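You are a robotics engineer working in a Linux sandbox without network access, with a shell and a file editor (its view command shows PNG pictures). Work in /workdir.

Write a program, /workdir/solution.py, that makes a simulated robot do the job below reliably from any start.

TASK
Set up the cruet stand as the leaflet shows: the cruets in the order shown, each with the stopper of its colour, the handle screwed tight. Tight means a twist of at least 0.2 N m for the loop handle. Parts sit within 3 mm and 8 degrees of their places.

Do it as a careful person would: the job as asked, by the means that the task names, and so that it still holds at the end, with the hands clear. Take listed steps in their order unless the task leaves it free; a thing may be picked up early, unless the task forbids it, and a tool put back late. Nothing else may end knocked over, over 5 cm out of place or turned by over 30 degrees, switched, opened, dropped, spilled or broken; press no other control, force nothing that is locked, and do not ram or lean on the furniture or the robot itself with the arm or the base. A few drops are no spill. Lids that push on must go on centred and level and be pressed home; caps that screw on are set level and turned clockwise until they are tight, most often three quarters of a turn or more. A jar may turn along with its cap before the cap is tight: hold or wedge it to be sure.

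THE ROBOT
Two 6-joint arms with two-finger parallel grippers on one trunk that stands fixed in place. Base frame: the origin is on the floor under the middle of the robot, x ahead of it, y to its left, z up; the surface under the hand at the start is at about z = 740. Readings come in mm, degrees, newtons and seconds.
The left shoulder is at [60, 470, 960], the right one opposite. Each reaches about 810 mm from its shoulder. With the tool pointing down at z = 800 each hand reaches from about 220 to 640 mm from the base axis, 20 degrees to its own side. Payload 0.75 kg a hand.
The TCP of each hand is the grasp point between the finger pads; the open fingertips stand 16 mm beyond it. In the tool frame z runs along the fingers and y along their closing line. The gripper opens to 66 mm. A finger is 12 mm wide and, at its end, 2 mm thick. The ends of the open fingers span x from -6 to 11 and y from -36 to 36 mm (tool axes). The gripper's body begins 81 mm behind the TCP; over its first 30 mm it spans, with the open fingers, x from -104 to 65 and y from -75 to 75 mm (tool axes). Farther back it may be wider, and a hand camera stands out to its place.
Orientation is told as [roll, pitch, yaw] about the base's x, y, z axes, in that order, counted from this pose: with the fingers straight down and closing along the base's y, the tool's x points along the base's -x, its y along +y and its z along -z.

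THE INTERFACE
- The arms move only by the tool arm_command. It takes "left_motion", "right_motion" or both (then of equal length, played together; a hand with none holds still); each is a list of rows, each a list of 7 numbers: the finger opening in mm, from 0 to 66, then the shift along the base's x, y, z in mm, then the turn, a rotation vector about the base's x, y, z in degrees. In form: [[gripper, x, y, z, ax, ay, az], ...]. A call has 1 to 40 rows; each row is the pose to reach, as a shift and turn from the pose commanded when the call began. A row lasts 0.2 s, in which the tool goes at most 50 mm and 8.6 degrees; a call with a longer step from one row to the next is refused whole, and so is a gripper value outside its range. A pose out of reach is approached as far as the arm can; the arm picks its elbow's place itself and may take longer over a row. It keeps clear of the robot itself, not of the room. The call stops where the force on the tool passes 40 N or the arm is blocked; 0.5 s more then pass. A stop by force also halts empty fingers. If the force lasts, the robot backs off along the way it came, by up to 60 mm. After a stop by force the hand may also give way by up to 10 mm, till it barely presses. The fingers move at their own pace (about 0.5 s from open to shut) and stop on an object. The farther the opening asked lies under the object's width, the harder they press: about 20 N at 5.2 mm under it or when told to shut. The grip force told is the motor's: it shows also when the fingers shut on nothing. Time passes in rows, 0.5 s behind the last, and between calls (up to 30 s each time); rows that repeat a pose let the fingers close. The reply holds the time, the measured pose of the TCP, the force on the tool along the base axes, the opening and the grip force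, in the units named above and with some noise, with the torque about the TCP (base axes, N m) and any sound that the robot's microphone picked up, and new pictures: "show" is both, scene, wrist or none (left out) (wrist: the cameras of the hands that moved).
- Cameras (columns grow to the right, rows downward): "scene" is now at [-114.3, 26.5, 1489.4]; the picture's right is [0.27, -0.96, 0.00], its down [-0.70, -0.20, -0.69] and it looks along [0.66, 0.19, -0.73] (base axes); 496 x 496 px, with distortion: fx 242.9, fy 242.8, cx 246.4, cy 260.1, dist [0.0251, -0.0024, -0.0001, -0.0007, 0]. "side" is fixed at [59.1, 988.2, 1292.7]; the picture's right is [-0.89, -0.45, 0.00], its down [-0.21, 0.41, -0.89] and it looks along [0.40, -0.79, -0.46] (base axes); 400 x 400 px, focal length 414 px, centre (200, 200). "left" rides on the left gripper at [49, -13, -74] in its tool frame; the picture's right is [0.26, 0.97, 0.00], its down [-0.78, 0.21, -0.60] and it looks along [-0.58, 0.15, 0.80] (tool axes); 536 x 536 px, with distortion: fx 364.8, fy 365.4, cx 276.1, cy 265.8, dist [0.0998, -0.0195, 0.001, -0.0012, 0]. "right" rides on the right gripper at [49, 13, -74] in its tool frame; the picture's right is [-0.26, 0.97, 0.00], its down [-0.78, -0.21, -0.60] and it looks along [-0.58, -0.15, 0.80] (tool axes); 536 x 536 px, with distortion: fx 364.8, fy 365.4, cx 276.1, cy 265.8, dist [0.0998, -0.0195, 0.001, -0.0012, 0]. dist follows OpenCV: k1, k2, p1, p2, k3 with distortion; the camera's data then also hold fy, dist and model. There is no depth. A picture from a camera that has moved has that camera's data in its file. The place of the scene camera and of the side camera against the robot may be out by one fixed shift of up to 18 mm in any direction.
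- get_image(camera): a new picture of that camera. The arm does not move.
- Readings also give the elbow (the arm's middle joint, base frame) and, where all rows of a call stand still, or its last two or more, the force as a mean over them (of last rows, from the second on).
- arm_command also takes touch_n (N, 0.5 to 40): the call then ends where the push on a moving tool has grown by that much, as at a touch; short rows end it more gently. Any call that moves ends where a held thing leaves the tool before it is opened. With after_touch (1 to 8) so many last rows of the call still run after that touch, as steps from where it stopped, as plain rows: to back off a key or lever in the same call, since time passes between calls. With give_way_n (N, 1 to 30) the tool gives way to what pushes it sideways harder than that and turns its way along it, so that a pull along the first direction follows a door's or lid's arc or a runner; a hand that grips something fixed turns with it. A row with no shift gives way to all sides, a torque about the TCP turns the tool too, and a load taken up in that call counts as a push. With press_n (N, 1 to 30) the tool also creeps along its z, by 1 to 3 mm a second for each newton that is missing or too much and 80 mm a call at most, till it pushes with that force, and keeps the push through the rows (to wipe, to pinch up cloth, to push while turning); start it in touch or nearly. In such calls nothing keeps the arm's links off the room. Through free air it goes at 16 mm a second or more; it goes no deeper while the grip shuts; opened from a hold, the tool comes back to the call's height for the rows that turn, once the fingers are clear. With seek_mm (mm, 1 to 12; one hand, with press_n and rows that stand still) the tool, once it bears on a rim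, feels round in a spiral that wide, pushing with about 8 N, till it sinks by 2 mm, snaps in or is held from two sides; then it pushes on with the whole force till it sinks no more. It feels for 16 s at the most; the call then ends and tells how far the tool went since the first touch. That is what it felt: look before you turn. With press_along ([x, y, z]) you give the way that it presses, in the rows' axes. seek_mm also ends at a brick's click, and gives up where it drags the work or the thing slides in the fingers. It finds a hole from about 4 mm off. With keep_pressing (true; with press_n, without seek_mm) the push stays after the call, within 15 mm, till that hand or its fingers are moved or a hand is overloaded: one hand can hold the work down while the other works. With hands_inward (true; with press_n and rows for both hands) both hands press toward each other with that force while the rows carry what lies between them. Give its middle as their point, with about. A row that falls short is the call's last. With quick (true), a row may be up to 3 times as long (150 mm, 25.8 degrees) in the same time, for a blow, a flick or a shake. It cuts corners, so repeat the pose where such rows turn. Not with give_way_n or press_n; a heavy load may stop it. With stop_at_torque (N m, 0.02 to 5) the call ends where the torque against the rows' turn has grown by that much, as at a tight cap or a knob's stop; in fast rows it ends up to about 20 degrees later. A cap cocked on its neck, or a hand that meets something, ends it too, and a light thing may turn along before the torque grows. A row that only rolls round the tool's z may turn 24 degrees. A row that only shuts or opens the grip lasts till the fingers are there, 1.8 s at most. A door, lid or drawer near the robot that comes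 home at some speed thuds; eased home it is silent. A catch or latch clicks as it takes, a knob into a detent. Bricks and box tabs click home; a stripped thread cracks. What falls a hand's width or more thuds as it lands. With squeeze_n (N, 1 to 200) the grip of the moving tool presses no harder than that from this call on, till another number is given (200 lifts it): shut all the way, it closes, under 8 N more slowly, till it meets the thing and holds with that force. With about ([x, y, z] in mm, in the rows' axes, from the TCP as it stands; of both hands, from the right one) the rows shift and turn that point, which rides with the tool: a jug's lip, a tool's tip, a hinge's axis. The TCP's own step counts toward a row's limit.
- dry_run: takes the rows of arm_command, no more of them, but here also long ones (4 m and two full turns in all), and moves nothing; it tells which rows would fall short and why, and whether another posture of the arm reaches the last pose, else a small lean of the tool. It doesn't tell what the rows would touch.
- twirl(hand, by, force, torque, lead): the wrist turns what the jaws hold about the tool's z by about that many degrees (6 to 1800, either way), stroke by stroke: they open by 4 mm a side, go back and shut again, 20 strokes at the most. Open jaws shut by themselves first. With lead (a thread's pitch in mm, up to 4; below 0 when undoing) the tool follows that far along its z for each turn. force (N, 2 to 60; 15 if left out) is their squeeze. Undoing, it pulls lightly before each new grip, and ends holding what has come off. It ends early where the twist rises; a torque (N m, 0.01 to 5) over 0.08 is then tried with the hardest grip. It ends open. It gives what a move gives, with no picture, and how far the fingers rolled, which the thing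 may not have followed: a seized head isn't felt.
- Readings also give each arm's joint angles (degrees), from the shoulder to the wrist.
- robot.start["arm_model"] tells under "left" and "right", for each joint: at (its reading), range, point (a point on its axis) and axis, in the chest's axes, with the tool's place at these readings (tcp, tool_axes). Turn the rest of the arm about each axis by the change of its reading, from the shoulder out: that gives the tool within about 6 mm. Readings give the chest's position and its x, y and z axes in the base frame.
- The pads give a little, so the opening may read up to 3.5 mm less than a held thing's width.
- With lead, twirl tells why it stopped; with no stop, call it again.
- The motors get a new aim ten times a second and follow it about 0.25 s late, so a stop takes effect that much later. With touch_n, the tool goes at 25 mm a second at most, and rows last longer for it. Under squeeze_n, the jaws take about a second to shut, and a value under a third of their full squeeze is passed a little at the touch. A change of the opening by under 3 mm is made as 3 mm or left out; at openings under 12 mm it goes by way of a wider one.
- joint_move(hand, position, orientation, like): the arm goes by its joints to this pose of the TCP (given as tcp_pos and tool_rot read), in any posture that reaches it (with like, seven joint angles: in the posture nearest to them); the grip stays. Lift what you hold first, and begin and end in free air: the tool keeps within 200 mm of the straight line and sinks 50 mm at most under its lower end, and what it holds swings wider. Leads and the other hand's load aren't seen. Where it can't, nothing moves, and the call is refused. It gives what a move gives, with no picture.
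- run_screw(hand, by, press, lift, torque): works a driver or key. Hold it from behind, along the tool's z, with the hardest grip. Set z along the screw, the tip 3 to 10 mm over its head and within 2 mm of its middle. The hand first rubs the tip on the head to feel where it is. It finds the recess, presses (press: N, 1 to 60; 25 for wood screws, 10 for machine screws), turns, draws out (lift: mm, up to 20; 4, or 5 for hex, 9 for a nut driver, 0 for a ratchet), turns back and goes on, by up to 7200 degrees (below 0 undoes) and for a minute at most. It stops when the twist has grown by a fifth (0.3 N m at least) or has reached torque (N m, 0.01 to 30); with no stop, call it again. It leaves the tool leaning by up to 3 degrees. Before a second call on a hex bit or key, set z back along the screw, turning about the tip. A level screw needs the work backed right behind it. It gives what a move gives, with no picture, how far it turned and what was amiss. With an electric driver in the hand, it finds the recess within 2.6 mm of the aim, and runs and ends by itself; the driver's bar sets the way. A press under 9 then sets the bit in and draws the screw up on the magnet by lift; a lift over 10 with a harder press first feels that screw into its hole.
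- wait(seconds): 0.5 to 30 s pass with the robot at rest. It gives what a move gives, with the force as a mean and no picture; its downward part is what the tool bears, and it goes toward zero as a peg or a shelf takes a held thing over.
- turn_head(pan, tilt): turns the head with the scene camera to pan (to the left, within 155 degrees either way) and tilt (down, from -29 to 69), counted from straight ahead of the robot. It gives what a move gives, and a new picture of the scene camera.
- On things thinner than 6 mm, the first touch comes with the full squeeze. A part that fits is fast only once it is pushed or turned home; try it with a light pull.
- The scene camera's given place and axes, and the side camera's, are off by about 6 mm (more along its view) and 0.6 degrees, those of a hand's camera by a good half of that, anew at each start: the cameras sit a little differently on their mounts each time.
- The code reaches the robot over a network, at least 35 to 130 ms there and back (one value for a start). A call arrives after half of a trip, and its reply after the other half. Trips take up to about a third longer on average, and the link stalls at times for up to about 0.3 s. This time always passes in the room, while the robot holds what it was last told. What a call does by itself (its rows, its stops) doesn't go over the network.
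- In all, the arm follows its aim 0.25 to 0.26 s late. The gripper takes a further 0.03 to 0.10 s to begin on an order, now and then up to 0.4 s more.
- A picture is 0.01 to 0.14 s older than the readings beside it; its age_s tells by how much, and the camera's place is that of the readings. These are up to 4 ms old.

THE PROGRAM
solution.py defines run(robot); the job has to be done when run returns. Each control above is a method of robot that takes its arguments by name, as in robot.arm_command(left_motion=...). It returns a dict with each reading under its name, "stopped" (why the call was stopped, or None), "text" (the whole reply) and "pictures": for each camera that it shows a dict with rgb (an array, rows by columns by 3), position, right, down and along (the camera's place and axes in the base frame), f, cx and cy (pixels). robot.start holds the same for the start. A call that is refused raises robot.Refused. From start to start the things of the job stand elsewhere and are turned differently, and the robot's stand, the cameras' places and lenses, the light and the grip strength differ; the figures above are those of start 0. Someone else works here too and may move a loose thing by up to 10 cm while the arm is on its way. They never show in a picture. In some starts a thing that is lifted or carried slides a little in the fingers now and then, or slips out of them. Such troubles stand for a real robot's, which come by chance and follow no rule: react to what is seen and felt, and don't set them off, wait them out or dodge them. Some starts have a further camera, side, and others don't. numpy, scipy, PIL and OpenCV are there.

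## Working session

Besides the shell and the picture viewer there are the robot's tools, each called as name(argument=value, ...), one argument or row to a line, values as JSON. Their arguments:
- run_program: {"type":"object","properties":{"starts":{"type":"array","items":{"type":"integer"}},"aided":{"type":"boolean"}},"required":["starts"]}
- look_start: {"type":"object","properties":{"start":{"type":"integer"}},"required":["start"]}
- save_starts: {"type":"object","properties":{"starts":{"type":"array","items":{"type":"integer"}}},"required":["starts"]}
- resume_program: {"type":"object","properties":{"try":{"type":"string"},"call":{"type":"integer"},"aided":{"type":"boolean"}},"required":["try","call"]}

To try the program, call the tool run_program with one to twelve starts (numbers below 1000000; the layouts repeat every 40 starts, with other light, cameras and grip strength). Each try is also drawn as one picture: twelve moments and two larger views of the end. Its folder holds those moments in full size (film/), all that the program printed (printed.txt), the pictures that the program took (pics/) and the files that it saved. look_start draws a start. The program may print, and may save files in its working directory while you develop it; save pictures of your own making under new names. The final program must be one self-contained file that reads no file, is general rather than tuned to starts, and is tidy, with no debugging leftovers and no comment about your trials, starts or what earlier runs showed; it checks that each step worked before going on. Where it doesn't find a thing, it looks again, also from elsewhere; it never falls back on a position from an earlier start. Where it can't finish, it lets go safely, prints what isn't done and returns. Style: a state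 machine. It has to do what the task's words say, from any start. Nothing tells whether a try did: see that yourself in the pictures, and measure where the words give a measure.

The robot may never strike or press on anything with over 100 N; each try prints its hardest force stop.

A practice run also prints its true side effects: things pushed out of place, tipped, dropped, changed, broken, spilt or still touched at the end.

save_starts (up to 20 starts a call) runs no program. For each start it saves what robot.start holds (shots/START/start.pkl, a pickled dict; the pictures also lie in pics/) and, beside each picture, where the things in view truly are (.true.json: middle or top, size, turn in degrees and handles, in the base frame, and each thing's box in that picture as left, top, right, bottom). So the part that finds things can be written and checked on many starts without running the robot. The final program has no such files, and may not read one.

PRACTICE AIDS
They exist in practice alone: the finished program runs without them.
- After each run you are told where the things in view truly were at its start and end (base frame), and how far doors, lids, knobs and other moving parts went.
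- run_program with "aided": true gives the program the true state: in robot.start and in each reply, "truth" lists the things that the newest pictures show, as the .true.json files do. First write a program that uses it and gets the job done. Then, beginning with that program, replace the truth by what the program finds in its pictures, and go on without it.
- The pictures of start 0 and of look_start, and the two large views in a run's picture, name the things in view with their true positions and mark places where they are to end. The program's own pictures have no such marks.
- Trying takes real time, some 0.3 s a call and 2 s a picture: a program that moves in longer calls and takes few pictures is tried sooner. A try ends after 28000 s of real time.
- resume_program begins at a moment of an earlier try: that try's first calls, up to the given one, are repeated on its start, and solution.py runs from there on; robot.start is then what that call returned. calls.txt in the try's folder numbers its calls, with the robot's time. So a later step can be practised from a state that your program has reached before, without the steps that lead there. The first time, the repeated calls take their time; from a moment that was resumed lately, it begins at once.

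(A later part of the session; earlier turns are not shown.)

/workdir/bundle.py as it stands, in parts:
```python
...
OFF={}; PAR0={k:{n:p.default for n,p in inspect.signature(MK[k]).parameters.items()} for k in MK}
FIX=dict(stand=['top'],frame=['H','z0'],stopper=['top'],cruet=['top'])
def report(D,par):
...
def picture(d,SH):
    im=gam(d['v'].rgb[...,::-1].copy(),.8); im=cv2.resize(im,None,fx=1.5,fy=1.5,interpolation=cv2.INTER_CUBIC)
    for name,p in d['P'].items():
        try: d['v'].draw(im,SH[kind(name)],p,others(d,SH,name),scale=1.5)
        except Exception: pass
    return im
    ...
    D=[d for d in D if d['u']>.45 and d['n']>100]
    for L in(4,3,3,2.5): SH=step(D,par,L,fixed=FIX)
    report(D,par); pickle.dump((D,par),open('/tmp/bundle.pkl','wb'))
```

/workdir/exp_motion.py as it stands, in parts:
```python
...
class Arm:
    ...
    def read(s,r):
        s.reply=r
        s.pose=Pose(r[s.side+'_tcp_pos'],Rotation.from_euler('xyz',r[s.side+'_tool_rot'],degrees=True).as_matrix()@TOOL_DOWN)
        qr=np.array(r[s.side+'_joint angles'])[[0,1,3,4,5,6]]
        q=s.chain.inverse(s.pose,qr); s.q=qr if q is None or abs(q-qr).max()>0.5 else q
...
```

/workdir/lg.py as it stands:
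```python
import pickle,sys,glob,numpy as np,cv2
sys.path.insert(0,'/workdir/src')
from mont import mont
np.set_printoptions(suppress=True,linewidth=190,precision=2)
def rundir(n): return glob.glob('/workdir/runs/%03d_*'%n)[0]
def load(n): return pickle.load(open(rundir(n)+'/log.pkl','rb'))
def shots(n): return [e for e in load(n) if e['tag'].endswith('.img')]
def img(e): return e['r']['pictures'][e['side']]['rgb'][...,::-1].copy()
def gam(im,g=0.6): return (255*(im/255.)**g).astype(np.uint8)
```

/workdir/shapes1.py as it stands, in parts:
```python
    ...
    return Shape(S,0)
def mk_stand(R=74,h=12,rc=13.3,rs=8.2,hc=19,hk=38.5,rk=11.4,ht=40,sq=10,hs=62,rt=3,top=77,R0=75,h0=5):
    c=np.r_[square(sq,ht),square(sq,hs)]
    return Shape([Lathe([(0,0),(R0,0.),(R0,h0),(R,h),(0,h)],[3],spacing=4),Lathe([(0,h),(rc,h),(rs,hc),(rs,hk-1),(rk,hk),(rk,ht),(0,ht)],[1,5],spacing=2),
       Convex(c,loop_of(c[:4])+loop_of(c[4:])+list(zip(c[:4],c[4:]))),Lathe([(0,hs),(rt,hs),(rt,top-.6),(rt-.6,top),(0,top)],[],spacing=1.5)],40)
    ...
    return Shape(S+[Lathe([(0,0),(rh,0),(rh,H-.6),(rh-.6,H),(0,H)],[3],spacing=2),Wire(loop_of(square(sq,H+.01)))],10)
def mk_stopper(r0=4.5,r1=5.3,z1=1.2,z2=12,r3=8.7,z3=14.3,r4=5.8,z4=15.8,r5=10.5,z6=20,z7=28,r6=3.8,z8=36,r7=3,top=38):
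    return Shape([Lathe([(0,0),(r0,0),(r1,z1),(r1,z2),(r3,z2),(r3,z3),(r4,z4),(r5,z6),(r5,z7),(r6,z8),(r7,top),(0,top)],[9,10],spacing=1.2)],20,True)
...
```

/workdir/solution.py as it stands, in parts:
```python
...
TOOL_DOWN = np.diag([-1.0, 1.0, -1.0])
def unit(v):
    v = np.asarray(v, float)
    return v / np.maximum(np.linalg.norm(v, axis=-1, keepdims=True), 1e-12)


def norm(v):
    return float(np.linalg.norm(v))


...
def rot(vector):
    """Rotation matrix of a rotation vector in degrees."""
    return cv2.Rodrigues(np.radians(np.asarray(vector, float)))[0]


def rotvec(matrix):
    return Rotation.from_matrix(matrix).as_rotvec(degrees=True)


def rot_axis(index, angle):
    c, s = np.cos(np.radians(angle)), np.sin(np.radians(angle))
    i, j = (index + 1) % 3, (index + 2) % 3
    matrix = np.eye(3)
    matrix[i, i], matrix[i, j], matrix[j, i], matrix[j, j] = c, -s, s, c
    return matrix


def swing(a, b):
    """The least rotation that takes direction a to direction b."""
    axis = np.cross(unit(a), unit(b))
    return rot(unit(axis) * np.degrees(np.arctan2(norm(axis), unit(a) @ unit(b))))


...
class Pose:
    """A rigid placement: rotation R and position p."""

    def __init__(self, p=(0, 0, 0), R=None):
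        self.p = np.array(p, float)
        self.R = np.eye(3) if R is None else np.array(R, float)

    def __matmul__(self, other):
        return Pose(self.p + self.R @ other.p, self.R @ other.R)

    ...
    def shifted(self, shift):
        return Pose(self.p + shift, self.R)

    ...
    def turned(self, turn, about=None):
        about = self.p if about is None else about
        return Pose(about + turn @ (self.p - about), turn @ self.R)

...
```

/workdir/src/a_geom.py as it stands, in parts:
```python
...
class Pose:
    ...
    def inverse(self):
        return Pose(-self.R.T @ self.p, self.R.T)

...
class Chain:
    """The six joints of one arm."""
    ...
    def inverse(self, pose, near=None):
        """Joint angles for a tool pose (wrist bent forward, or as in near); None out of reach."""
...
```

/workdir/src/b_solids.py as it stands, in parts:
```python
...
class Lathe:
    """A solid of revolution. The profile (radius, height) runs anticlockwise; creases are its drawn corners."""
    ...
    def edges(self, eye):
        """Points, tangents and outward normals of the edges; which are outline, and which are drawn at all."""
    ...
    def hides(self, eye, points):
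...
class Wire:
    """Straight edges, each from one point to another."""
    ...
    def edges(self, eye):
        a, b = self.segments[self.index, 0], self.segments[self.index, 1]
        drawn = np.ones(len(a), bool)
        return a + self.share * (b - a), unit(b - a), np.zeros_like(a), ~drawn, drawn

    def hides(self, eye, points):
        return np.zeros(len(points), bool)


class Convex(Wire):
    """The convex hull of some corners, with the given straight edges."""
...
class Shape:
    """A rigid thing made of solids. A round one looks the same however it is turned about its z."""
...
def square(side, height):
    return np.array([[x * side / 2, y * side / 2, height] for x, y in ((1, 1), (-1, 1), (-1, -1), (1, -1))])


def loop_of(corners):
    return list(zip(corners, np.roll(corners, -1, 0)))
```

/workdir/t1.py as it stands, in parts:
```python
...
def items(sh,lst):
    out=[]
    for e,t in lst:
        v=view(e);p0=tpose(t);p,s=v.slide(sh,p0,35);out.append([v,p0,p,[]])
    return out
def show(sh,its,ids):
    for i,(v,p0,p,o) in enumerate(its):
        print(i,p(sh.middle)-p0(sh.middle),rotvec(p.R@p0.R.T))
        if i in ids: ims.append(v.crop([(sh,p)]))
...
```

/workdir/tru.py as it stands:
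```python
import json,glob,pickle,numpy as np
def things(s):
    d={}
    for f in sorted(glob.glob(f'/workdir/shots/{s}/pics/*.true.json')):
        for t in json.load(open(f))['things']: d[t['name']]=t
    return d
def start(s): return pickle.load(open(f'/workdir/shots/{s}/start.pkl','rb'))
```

View /workdir/v/a.jpg

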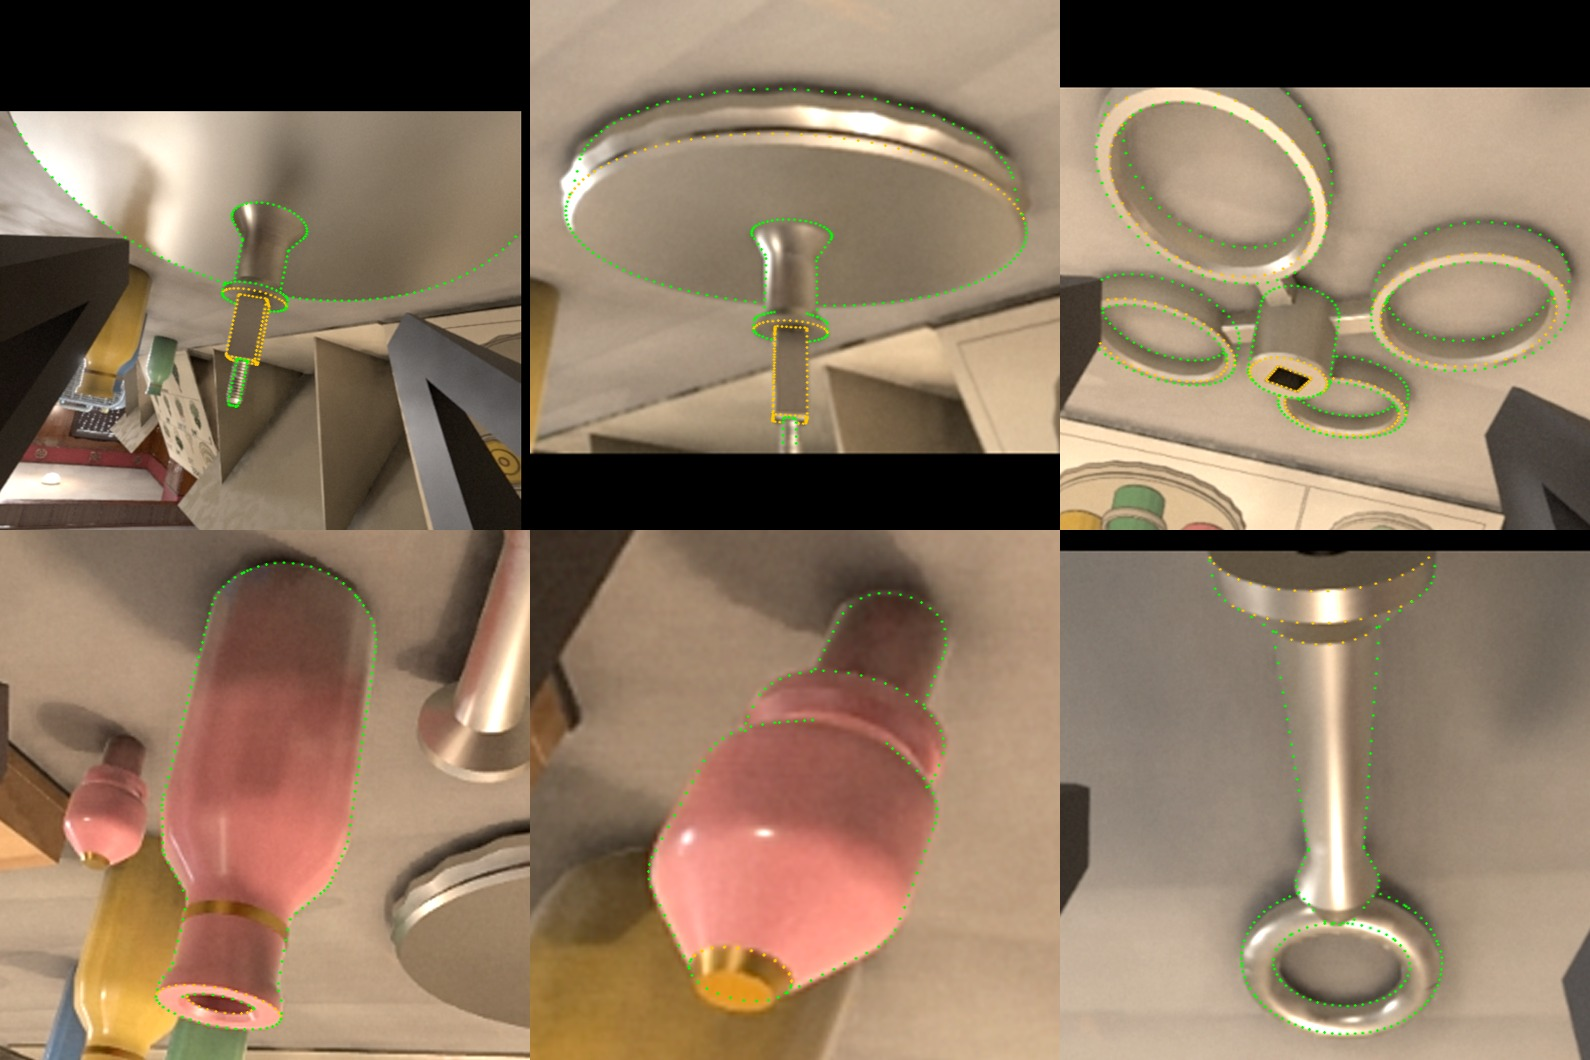

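```bash
cd /workdir; python3 - <<'EOF'
s=open('shapes1.py').read()
s=s.replace("def mk_stand(R=74,h=12,rc=13.3,rs=8.2,hc=19,hk=38.5,rk=11.4,ht=40,sq=10,hs=62,rt=3,top=77,R0=75,h0=5):","def mk_stand(R=72.3,h=14,rc=13.2,rs=8.15,hc=20,hk=38.3,rk=11.3,ht=40.3,sq=9.6,hs=61.4,rt=2.5,top=77,R0=73,R1=74,h1=12):")
s=s.replace("Lathe([(0,0),(R0,0.),(R0,h0),(R,h),(0,h)],[3],spacing=4)","Lathe([(0,0),(R0,0.),(R1,h1),(R,h),(0,h)],[2,3],spacing=4)")
s=s.replace("r0=4.5,r1=5.3,z1=1.2,z2=12,r3=8.7,z3=14.3,r4=5.8,z4=15.8,r5=10.5,z6=20,z7=28,r6=3.8,z8=36,r7=3,top=38","r0=4.7,r1=5.3,z1=1.4,z2=13.5,r3=8.7,z3=15.5,r4=5.5,z4=16.5,r5=10.25,z6=20.7,z7=30.7,r6=4,z8=38,r7=3,top=40")
open('shapes1.py','w').write(s)
s=open('bundle.py').read()
s=s.replace("stand=['top'],frame=['H','z0'],stopper=['top']","stand=['top','rt'],frame=['H','z0'],stopper=[]")
s=s.replace("for L in(4,3,3,2.5): SH","for L in(3,3,2.5,2,2): SH")
open('bundle.py','w').write(s)
EOF
python3 bundle.py 2>&1 | grep '^[a-z]'; cat > t9.py <<'EOF'
from bundle import *
D,par=pickle.load(open('/tmp/bundle.pkl','rb'))
ch=Chain('left')
for runs in((3,),(8,),(9,10)):
    rows=[];print(runs)
    for d in D:
        if d['run'] not in runs or np.sqrt(np.diag(d['C']))[3:].max()>.25: continue
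        T=d['v'].pose@d['M'].inverse(); q=ch.inverse(d['read']); qt=ch.inverse(T,q)
        print(d['run'],d['i'],q.round(),(qt-q).round(1))
EOF
python3 t9.py
```

```text
stand R=72.24, h=15.83, rc=12.96, rs=8.00, hc=21.18, hk=39.84, rk=11.04, ht=41.87, sq=9.42, hs=62.62, rt=2.50, top=77.00, R0=71.57, R1=73.06, h1=13.03
frame c=32.95, ro=23.50, ri=19.82, rt=21.01, h=8.17, rh=11.64, H=22.00, sq=10.11, z0=0.00
stopper r0=4.54, r1=5.28, z1=1.27, z2=13.74, r3=8.70, z3=15.68, r4=5.37, z4=16.56, r5=10.21, z6=20.84, z7=31.05, r6=3.96, z8=38.08, r7=2.92, top=39.49
cruet r0=16.73, r1=18.60, z1=2.71, z2=51.74, r3=16.58, z3=60.42, r4=9.89, z4=69.33, r5=9.85, z5=73.52, z6=84.92, r6=11.22, z7=88.09, rc=7.10, rb=5.98, zb=88.80, top=90.00
handle rf=13.93, hf=3.08, r1=7.25, h1=8.11, r2=4.98, h2=45.07, r3=7.94, h3=52.24, r4=4.17, h4=59.86, R=19.15, rt=3.57, zc=76.39
(3,)
3 0 [50.  6. 84. -0. 91. 50.] [ 0.5  1.7 -2.1 -2.3  1.9 -0.6]
3 1 [ 43.  -4. 123.   0.  62.  43.] [ 0.7  0.8 -0.9 -2.5  1.2 -0.2]
3 2 [ 38.   4. 126.   0.  49.  38.] [ 0.5  0.6 -0.8 -2.3  1.3  2.4]
3 3 [ 59.  -1. 145. -54.  32. 104.] [ 1.2  1.6 -2.  -0.5  3.4  1.1]
3 4 [ 43.  19. 108.  -5.  72. -15.] [ 0.4  0.7 -1.2 -2.   1.7  0.7]
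3 6 [ -3.  17. 119.   1.  44.  -4.] [ 1.1  0.3 -0.7 -2.3  1.4  0.2]
3 7 [ -2. -17. 147.   3.  31.  -5.] [ 1.7  0.4 -0.4 -3.4  0.9  1.7]
3 12 [50. 33. 85.  1. 61.  0.] [ 0.5  0.8 -1.3 -2.3  1.6 -0.6]
3 13 [ 49.  35.  83.   1.  64. -61.] [ 0.4  0.5 -0.9 -2.4  1.5 -0.6]
3 14 [ 51.  35.  76.   5.  61. -21.] [ 0.5  0.9 -1.3 -2.4  1.5 -0.4]
(8,)
8 0 [ 28.  28.  89.  -0.  63. -17.] [-0.5  0.1 -0.4  0.4  0.4 -4.7]
8 4 [   8.   31.  115.   84.   41. -132.] [-0.3 -0.  -0.   0.7 -0.2 -0.1]
8 5 [  5.  12. 103.   5.  65.  -5.] [-0.3  0.  -0.1  0.6 -0.1 -0. ]
8 6 [ 3. 27. 89.  5. 74. -5.] [-0.2  0.1 -0.2  0.5  0.   0.1]
8 7 [ 2. 33. 85.  5. 74. -5.] [-0.2  0.1 -0.1  0.6 -0.1  0. ]
8 8 [  1.  25. 104.   5.  47.  -4.] [-0.2 -0.  -0.   0.5 -0.2  0.1]
8 9 [   6.   14.  138. -155.    8.  160.] [-0.1  0.  -0.1  3.1  0.1 -2.2]
8 10 [  21.   20.  137. -112.   29.  148.] [-0.2 -0.  -0.2  1.6  0.1 -1. ]
8 11 [ 13. -15. 137.  -0.  59.  -7.] [-0.2  0.1 -0.2  0.5  0.4  0.1]
8 12 [ 14.  22. 115.  -2.  63.  -5.] [-0.1  0.2 -0.4  0.5  0.4  0.6]
8 13 [ 10.   5. 144.   6.  21. -15.] [-0.2  0.1 -0.1  0.1  0.   0.4]
8 14 [ 19.   8. 140. -17.  27.  64.] [-0.4  0.1 -0.3  1.1  0.5 -0.6]
8 15 [  2.   9. 138.  19.  30. -84.] [-0.2  0.  -0.1  0.4  0.1  0.2]
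8 16 [ 18.   6. 150.  13.   1. -16.] [-0.2  0.1 -0.1 -9.9 -0.1 10.5]
8 17 [ 47.   1. 118.  -0.  61.   7.] [-0.2  0.1 -0.1  0.4  0.3  0.2]
8 18 [ 43.  29. 101.   0.  61.   3.] [-0.4  0.   0.1  0.5 -0.2 -0.2]
8 19 [ 60.  18. 129. -27.  16.  45.] [-0.2 -0.  -0.   0.3  0.3  0.4]
8 20 [ 61.  18. 131. -17.  10.  36.] [-0.3 -0.1 -0.   0.4  0.4  0.3]
(9, 10)
9 0 [ 54.  -3. 116.  -0.  67.  14.] [-1.1 -0.5  0.5  3.  -0.3 -1.9]
9 1 [49. 23. 97.  2. 76.  8.] [-1.1 -0.6  0.7  3.  -0.5 -1.8]
9 2 [ 51.   9. 124.  -3.  37.  14.] [-1.1 -0.5  0.5  3.3 -0.4 -2. ]
9 3 [ 56.   2. 144. -60.   9.  73.] [-1.  -0.5  0.4  2.7 -0.4 -1.3]
9 4 [  57.    5.  147.  138.    4. -123.] [-1.2 -0.4  0.5  2.3  0.7 -1.1]
9 5 [  18.   17.  148.  105.   44. -161.] [-1.3 -0.2  0.2  2.6  0.5 -1.6]
10 0 [ 54.  -3. 116.  -0.  67.  14.] [-1.1 -0.5  0.3  3.1 -0.2 -1.8]
10 1 [68. 14. 99. -0. 66. 48.] [-1.1 -0.6  0.5  3.1 -0.3 -1.8]
10 2 [57. 35. 88.  7. 65. 34.] [-0.8 -0.9  1.2  2.6 -1.  -1.8]
10 3 [ 57.  24. 116.  -6.  36.  53.] [-1.  -0.5  0.4  3.3 -0.3 -1.7]
10 4 [ 67.  23. 122. -35.  32.  96.] [-1.  -0.5  0.3  3.3 -0.2 -1.8]
10 5 [ 68.  23. 122. -39.  33. 100.] [-1.  -0.5  0.3  3.5 -0.2 -2. ]
10 6 [ 68.  23. 122. -38.  33. 100.] [-0.9 -0.6  0.5  3.2 -0.3 -1.7]
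```

```bash
cd /workdir
cat > src/c_parts.py <<'EOF'


# ---------------------------------------------------------------- the parts and the fingers (mm)

TABLE = 740.0
DISC_TOP, FRAME_SEAT, POST_TOP, STUD_TOP = 15.0, 41.5, 62.3, 77.0
RING_OFFSET, RING_HEIGHT, HUB_HEIGHT = 33.0, 8.2, 22.0
CRUET_HEIGHT, PEG_LENGTH = 90.0, 13.7
LOOP_CENTRE, LOOP_RADIUS, LOOP_TUBE = 77.0, 19.3, 3.9
RINGS = [np.array([x * RING_OFFSET, y * RING_OFFSET, 0]) for x, y in ((1, 1), (1, -1), (-1, -1), (-1, 1))]  # clockwise


def make_stand():
    low, high = square(9.5, FRAME_SEAT), square(9.5, POST_TOP)
    return Shape([
        Lathe([(0, 0), (72.3, 0), (73.4, 12.6), (72.2, DISC_TOP), (0, DISC_TOP)], [2, 3], spacing=4),
        Lathe([(0, DISC_TOP), (13, DISC_TOP), (8, 20.8), (8, 38.4), (11.1, 39.4), (11.1, FRAME_SEAT), (0, FRAME_SEAT)],
              [1, 5], spacing=2),
        Convex(np.r_[low, high], loop_of(low) + loop_of(high) + list(zip(low, high))),
        Lathe([(0, POST_TOP), (2.6, POST_TOP), (2.6, 76.4), (2, STUD_TOP), (0, STUD_TOP)], spacing=1.5)], 40)


def make_frame():
    ring = [(19.8, 0), (23.5, 0), (23.5, RING_HEIGHT), (21, RING_HEIGHT), (19.8, 6.7)]
    hub = [(0, 0), (11.6, 0), (11.6, 21.4), (11, HUB_HEIGHT), (0, HUB_HEIGHT)]
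    return Shape([Lathe(ring, [2, 3], Pose(centre), spacing=3) for centre in RINGS]
                 + [Lathe(hub, [3], spacing=2), Wire(loop_of(square(10.1, HUB_HEIGHT + 0.01)))], 10)


def make_cruet():
    return Shape([Lathe([(0, 0), (16.8, 0), (18.6, 2.7), (18.6, 51.7), (16.6, 60.4), (9.9, 69.3), (9.8, 73.5),
                         (9.8, 84.9), (11.2, 88), (11.2, CRUET_HEIGHT), (7.1, CRUET_HEIGHT), (6, 88.8), (6, 70),
                         (0, 70)], [9, 11], spacing=2)], 50, is_round=True)


def make_stopper():
    return Shape([Lathe([(0, 0), (4.5, 0), (5.3, 1.3), (5.3, PEG_LENGTH), (8.7, PEG_LENGTH), (8.7, 15.7), (5.4, 16.6),
                         (10.2, 20.8), (10.2, 31), (4, 38), (2.9, 39.5), (0, 39.5)], [9, 10], spacing=1.2)],
                 20, is_round=True)


def make_handle():
    angles = np.arange(16) * np.pi / 8
    stem = [(3, 0), (13.9, 0), (13.9, 3.1), (7.3, 8.1), (5, 45.1), (7.9, 52.2), (4.2, 59.6), (0, 59.6), (0, 12), (3, 12)]
    tube = np.c_[LOOP_RADIUS + LOOP_TUBE * np.cos(angles), LOOP_TUBE * np.sin(angles)]
    return Shape([Lathe(stem, [0, 1, 2, 3], spacing=2),
                  Lathe(tube, place=Pose([0, 0, LOOP_CENTRE], rot_axis(0, 90)), spacing=2)], 50)


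SHAPES = {"stand": make_stand(), "frame": make_frame(), "cruet": make_cruet(), "stopper": make_stopper(),
          "handle": make_handle()}

FINGER_TIP = np.array([[8.8, -0.15, 16], [-1.2, -0.15, 16], [8.8, 1.35, 16], [-1.2, 1.35, 16]])
FINGER_BACK = np.array([[24, 5.35, -45], [-22.1, 5.35, -45], [21.3, 27.15, -45], [-22.1, 27.15, -45]])


def make_fingers(opening, swell=0.0):
    """The two wedges in the tool's frame, grown by swell on every side."""
    grow = swell * np.array([[1, -1, 1], [-1, -1, 1], [1, 1, 1], [-1, 1, 1]])
    wedges = []
    for side in (1, -1):
        tip, back = ((corners + grow + [0, opening / 2, 0]) * [1, side, 1] for corners in (FINGER_TIP, FINGER_BACK))
        drawn = [(tip[0], tip[1]), (tip[1], back[1]), (tip[2], tip[2] + 0.6 * (back[2] - tip[2]))]
        wedges.append(Convex(np.r_[tip, tip + 1.5 * (back - tip)], drawn))
    return Shape(wedges, 0)
EOF
cat > src/d_view.py <<'EOF'


# ---------------------------------------------------------------- pictures, and fitting shapes to them

def spread(shift, turn):
    """A covariance of a pose from its standard deviations in mm and degrees."""
    return np.diag(np.r_[np.ones(3) * shift, np.ones(3) * turn] ** 2)


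def pose_change(old, new, shape):
    return np.r_[new(shape.middle) - old(shape.middle), rotvec(new.R @ old.R.T)]


def changed_pose(pose, change, shape):
    return pose.turned(rot(change[3:]), pose(shape.middle)).shifted(change[:3])


class Sighting:
    """A shape fitted to a picture: its pose, what the edges alone say of it, and how well they bear it out."""

    def __init__(self, pose, information=np.zeros((6, 6)), pull=np.zeros(6), match=0.0, share=0.0):
        self.pose, self.information, self.pull, self.match, self.share = pose, information, pull, match, share


class View:
    """One picture with its camera. Blockers are the (shape, pose) pairs that may hide what is looked for."""

    def __init__(self, picture, pose=None):
        u, _, vt = np.linalg.svd(np.array([picture["right"], picture["down"], picture["along"]], float).T)
        self.pose = pose or Pose(picture["position"], u @ vt)
        self.focal = np.array([picture["f"], picture.get("fy", picture["f"])])
        self.centre = np.array([picture["cx"], picture["cy"]])
        self.dist = np.array(picture.get("dist", np.zeros(5)), float)
        self.rgb = picture["rgb"]
        self.size = self.rgb.shape[0]
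        self.smooth = cv2.GaussianBlur(self.rgb.astype(np.float32), (0, 0), 0.7)
        soft = cv2.GaussianBlur(self.smooth, (0, 0), 0.8)
        gx, gy = cv2.Sobel(soft, -1, 1, 0) / 8, cv2.Sobel(soft, -1, 0, 1) / 8
        xx, xy, yy = (gx * gx).mean(2), (gx * gy).mean(2), (gy * gy).mean(2)
        self.grain = 3 * np.sqrt(np.percentile(xx + yy, 25)) + 0.3
        self.edge_maps = np.zeros((8, self.size, self.size), np.float32)
        for k in range(8):
            c, s = np.cos(k * np.pi / 8), np.sin(k * np.pi / 8)
            across = np.maximum(c * c * xx + 2 * c * s * xy + s * s * yy, 0)
            contrast = np.sqrt(across) - np.sqrt(np.maximum(xx + yy - across, 0))
            self.edge_maps[k] = cv2.GaussianBlur(contrast / (np.sqrt(xx + yy) + self.grain), (0, 0), 1.0)

    def project(self, points):
        local = (np.asarray(points, float) - self.pose.p) @ self.pose.R
        depth = np.maximum(local[..., 2], 1e-3)
        x, y = np.clip(local[..., 0] / depth, -1.6, 1.6), np.clip(local[..., 1] / depth, -1.6, 1.6)
        k1, k2, p1, p2, _ = self.dist
        r2 = x * x + y * y
        gain = 1 + k1 * r2 + k2 * r2 * r2
        return np.stack([x * gain + 2 * p1 * x * y + p2 * (r2 + 2 * x * x),
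                         y * gain + p1 * (r2 + 2 * y * y) + 2 * p2 * x * y], -1) * self.focal + self.centre

    def rays(self, pixels):
        matrix = np.array([[self.focal[0], 0, self.centre[0]], [0, self.focal[1], self.centre[1]], [0, 0, 1]])
        xy = cv2.undistortPoints(np.array(pixels, float).reshape(-1, 1, 2), matrix, self.dist)[:, 0]
        return unit(np.c_[xy, np.ones(len(xy))] @ self.pose.R.T)

    def on_level(self, pixels, height):
        rays = self.rays(pixels)
        return self.pose.p + rays * (height - self.pose.p[2]) / np.minimum(rays[:, 2:], -1e-3)

    def inside(self, pixels, border=4):
        return ((pixels >= border) & (pixels <= self.size - 1 - border)).all(-1)

    def sample(self, image, pixels):
        return cv2.remap(image, pixels.astype(np.float32), None, cv2.INTER_LINEAR, borderMode=cv2.BORDER_REPLICATE)

    def clear(self, points, blockers):
        """Which points the camera sees."""
        seen = self.inside(self.project(points))
        for shape, pose in blockers:
            if seen.any():
                back = pose.inverse()
                seen[seen] = ~shape.hides(back(self.pose.p), back(points[seen]))
        return seen

    def contour(self, shape, pose, blockers):
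        """The edge points that show, their pixels and normals in the picture, and their share of all edges."""
        eye = pose.inverse()(self.pose.p)
        points, tangents, _, _, drawn = shape.edges(eye)
        drawn[drawn] = ~shape.hides(eye, points[drawn])
        points, tangents = pose(points[drawn]), tangents[drawn] @ pose.R.T
        seen = self.clear(points, blockers)
        pixels = self.project(points[seen])
        along = self.project(points[seen] + 0.1 * tangents[seen]) - pixels
        return points[seen], pixels, unit(along[:, ::-1] * [1, -1]), seen.sum() / max(len(seen), 1)

    def scores(self, pixels, normals):
        """How clearly an edge with that normal runs through each pixel, from -1 to 1."""
        bins = np.round(np.arctan2(normals[..., 1], normals[..., 0]) / np.pi * 8).astype(int) % 8
        cells = np.clip(np.round(pixels).astype(int), 0, self.size - 1)
        return self.edge_maps[bins, cells[..., 1], cells[..., 0]]

    def slide(self, shape, pose, reach, blockers):
        """The pose moved across the picture, by up to reach mm, to where the most edges agree."""
        points, pixels, normals, _ = self.contour(shape, pose, blockers)
        if len(points) < 10:
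            return pose
        middle = points.mean(0)
        radius = int(np.clip(reach * self.focal[0] / norm(middle - self.pose.p), 2, 80))
        maps = np.pad(self.edge_maps, ((0, 0), (radius, radius), (radius, radius)))
        bins = np.round(np.arctan2(normals[:, 1], normals[:, 0]) / np.pi * 8).astype(int) % 8
        steps = np.arange(-radius, radius + 1)
        total = -0.04 * len(points) * (steps[:, None] ** 2 + steps ** 2) / radius ** 2
        for (x, y), k in zip(np.round(pixels).astype(int), bins):
            total += maps[k, y:y + len(steps), x:x + len(steps)]
        y, x = np.unravel_index(total.argmax(), total.shape)
        pixel = self.project(middle)
        return pose.turned(swing(*self.rays([pixel, pixel + [steps[x], steps[y]]])), self.pose.p)

    def crossings(self, pixels, normals, length):
        """Where edges cross each normal within length pixels, and a weight for each."""
        steps = np.arange(-length - 1.5, length + 1.6, 0.5)
        line = pixels[:, None] + steps[None, :, None] * normals[:, None]
        beside = (normals[:, ::-1] * [1, -1])[:, None]
        profile = np.mean([self.sample(self.smooth, line + a * beside) for a in (-1.2, 0, 1.2)], axis=0)
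        slope = np.sqrt(((profile[:, 2:] - profile[:, :-2]) ** 2).mean(2))
        slope = ndimage.convolve1d(slope, [0.25, 0.5, 0.25], axis=1)
        a, b, c = slope[:, :-2], slope[:, 1:-1], slope[:, 2:]
        places = steps[2:-2] + 0.25 * np.clip((a - c) / np.minimum(a - 2 * b + c, -1e-6), -1, 1)
        strength = b * b / (b * b + self.grain ** 2) * np.sqrt(b / (b.max(1, keepdims=True) + 1e-6))
        return places, strength * ((b > a) & (b >= c))

    def fit(self, shape, expected, covariance, blockers, pose=None, lengths=(7, 4, 2.5)):
        """Refines a pose on the picture's edges, held to the expected pose as firmly as the covariance says."""
        pose, prior = pose or expected, np.linalg.inv(covariance)
        for length in lengths:
            points, pixels, normals, _ = self.contour(shape, pose, blockers)
            if len(points) < 10:
                return Sighting(expected)
            places, strength = self.crossings(pixels, normals, length)
            rates = np.stack([((self.project(points + 0.1 * e) - pixels) * normals).sum(1) * 10 for e in np.eye(3)], 1)
            rates = np.c_[rates, np.radians(np.cross(points - pose(shape.middle), rates))]
            worth = min(1.0, 180 / norm(points.mean(0) - self.pose.p)) / 3
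            so_far, change = pose_change(expected, pose, shape), np.zeros(6)
            for width in np.geomspace(length / 2, max(length / 6, 0.6), 8):
                votes = strength * np.exp(-0.5 * ((places - (rates @ change)[:, None]) / width) ** 2)
                weighted = rates.T * worth * votes.sum(1) / (votes.sum(1) + 0.15)
                information, pull = weighted @ rates, weighted @ ((votes * places).sum(1) / (votes.sum(1) + 1e-9))
                change = np.linalg.solve(information + prior, pull - prior @ so_far)
            pose = changed_pose(pose, change, shape)
        points, pixels, normals, share = self.contour(shape, pose, blockers)
        match = float(self.scores(pixels, normals).sum() / (len(points) + 5))
        return Sighting(pose, information, pull - information @ change, match, share)


def find_mount(picture, side, opening):
    """The hand camera's pose in the tool's frame, from where the open fingers show."""
    sign = -1 if side == "left" else 1
    u, _, vt = np.linalg.svd(np.array([[-0.258 * sign, 0.966, 0], [-0.776, -0.207 * sign, -0.596],
                                       [-0.576, -0.154 * sign, 0.803]]).T)
    view, fingers = View(picture, Pose([48.8, 12.9 * sign, -74.4], u @ vt)), make_fingers(opening)
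    points, _, normals, _ = view.contour(fingers, Pose(), [])
    near_tip = points[:, 2] > -15
    steps = np.arange(-13, 13.1, 1.3)
    shifts = np.array(list(itertools.product(steps, repeat=3)))
    scores = view.scores(view.project(points[near_tip] + shifts[:, None]), normals[near_tip][None]).mean(1)
    best = Pose(shifts[np.argmax(scores - 0.0003 * (shifts ** 2).sum(1))])
    sighting = view.fit(fingers, Pose(), spread(3.5, 0.3), [], best, lengths=(10, 6, 4, 3))
    return sighting.pose.inverse() @ view.pose, sighting.match
EOF
cat > build.sh <<'EOF'
#!/bin/bash
# build.sh [extra files...] : concatenates src/*.py (+ extras) into solution.py
cd /workdir; cat src/[a-z]_*.py "$@" > solution.py
EOF
chmod +x build.sh
cat > lib.py <<'EOF'
import glob as _g
for _f in sorted(_g.glob('/workdir/src/[a-z]_*.py')): exec(compile(open(_f).read(),_f,'exec'))
from lg import *
from tru import *
def tool_of(r,side): return Pose(r[side+'_tcp_pos'],Rotation.from_euler('xyz',r[side+'_tool_rot'],degrees=True).as_matrix()@TOOL_DOWN)
def draw(v,im,shape,pose,blockers=(),col=(0,255,0),scale=1,org=(0,0)):
    for p in v.contour(shape,pose,blockers)[1]: cv2.circle(im,tuple(np.round(((p-org+.5)*scale-.5)*4).astype(int)),3,col,-1,cv2.LINE_AA,2)
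EOF
python3 - <<'EOF'
from lib import *
import time
R=[];t=time.time();ms=[]
for s in range(40):
    r=start(s)
    for h in('left','right'):
        R.append((tool_of(r,h).inverse()@View(r['pictures'][h]).pose).R); M,m=find_mount(r['pictures'][h],h,66); ms.append(m)
np.set_printoptions(precision=4)
print(np.mean(R[::2],0).T,np.mean(R[1::2],0).T,time.time()-t); print(np.sort(ms).round(2))
EOF
```

```text
[[ 0.2559  0.9667 -0.0001]
 [-0.7758  0.2053 -0.5966]
 [-0.5768  0.1527  0.8025]] [[-0.256   0.9667  0.0002]
 [-0.7758 -0.2053 -0.5966]
 [-0.5767 -0.1529  0.8025]] 13.74657130241394
[0.6  0.62 0.63 0.63 0.64 0.64 0.65 0.65 0.66 0.67 0.67 0.67 0.67 0.67 0.67 0.67 0.67 0.67 0.67 0.67 0.67 0.68 0.68 0.68 0.68 0.68 0.69 0.69 0.7  0.7  0.7  0.7  0.7  0.7  0.7  0.7  0.7
 0.71 0.71 0.71 0.71 0.71 0.71 0.71 0.71 0.71 0.71 0.72 0.72 0.72 0.72 0.72 0.72 0.72 0.72 0.72 0.73 0.73 0.73 0.73 0.73 0.73 0.73 0.73 0.74 0.74 0.74 0.74 0.74 0.74 0.74 0.74 0.75 0.75
 0.75 0.75 0.75 0.75 0.75 0.76]
```

```bash
cd /workdir; python3 - <<'EOF'
from lib import *
L=load(10); e=[e for e in L if e['tag'].endswith('.img')][3]; print(e['r'].keys()); print(e['r']['text'][:600]); print({k:v for k,v in e['r']['pictures']['left'].items() if k!='rgb'})
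e=L[3]; print({k:v for k,v in e['r'].items() if k not in('text','pictures','truth')}); print(e['r']['text'])
d=[np.hypot(*(np.array(things(s)['cruet stand']['centre'][:2])-[60,470])) for s in range(40)]; print(np.sort(d).round())
print([(s,int(x)) for s,x in enumerate(d)])
EOF
```

```text
dict_keys(['stopped', 'text', 'taken', 'truth', 'pictures'])
taken
{'position': array([220.5, 153.3, 847.2]), 'right': array([-0.09,  1.  , -0.03]), 'down': array([0.74, 0.08, 0.67]), 'along': array([ 0.67,  0.04, -0.74]), 'f': 364.8, 'cx': 276.1, 'cy': 265.8, 'fy': 365.4, 'dist': array([ 0.1 , -0.02,  0.  , -0.  ,  0.  ]), 'model': 'radial', 'age_s': 0.038}
{'stopped': None, 'clock': 7.2, 'left_tcp_pos': [245.0, 213.9, 947.2], 'left_tool_rot': [0.1, 0.4, -40.0], 'left_force': [1.5, -0.6, -4.0], 'left_moment': [-0.23, -0.1, -0.03], 'left_gripper_width': 65.9, 'left_finger_force': 0.1, 'left_joint angles': [54.2, -3.5, 0.0, 116.3, 0.0, 67.7, 14.2], 'left_elbow': [83.9, 437.0, 1262.9], 'right_tcp_pos': [300.1, -399.8, 1008.9], 'right_tool_rot': [0.8, -0.3, 0.0], 'right_force': [5.2, 1.8, 2.4], 'right_moment': [-0.11, 0.18, -0.04], 'right_gripper_width': 65.9, 'right_finger_force': 0.0, 'right_joint angles': [15.7, -20.0, 0.0, 120.3, 0.8, 79.2, 15.5], 'right_elbow': [15.0, -483.0, 1262.0], "left joints allow a turn about the tool's z of": [190.0, -160.0], 'chest position': [0.0, -0.1, 960.1], 'chest axes': [[1.0, 0.0, 0.0], [0.0, 1.0, 0.0], [0.0, 0.0, 1.0]], 'head pan, tilt': [3.2, 58.0]}
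clock: 7.2
left_tcp_pos: [245.0, 213.9, 947.2]
left_tool_rot: [0.1, 0.4, -40.0]
left_force: [1.5, -0.6, -4.0]
left_moment: [-0.23, -0.1, -0.03]
left_gripper_width: 65.9
left_finger_force: 0.1
left_joint angles: [54.2, -3.5, 0.0, 116.3, 0.0, 67.7, 14.2]
left_elbow: [83.9, 437.0, 1262.9]
right_tcp_pos: [300.1, -399.8, 1008.9]
right_tool_rot: [0.8, -0.3, 0.0]
right_force: [5.2, 1.8, 2.4]
right_moment: [-0.11, 0.18, -0.04]
right_gripper_width: 65.9
right_finger_force: 0.0
right_joint angles: [15.7, -20.0, 0.0, 120.3, 0.8, 79.2, 15.5]
right_elbow: [15.0, -483.0, 1262.0]
left joints allow a turn about the tool's z of: [190.0, -160.0]
chest position: [0.0, -0.1, 960.1]
chest axes: [[1.0, 0.0, 0.0], [0.0, 1.0, 0.0], [0.0, 0.0, 1.0]]
head pan, tilt: [3.2, 58.0]
[318. 418. 435. 448. 455. 470. 482. 488. 493. 495. 501. 503. 503. 515. 527. 527. 531. 544. 547. 553. 558. 564. 565. 572. 574. 576. 577. 582. 589. 594. 599. 602. 622. 629. 632. 635. 640.
 643. 655. 690.]
[(0, 318), (1, 575), (2, 417), (3, 642), (4, 557), (5, 690), (6, 503), (7, 565), (8, 500), (9, 628), (10, 577), (11, 454), (12, 494), (13, 634), (14, 469), (15, 599), (16, 593), (17, 631), (18, 621), (19, 503), (20, 531), (21, 571), (22, 435), (23, 493), (24, 448), (25, 582), (26, 602), (27, 654), (28, 547), (29, 488), (30, 527), (31, 553), (32, 574), (33, 639), (34, 481), (35, 527), (36, 544), (37, 563), (38, 588), (39, 515)]
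```

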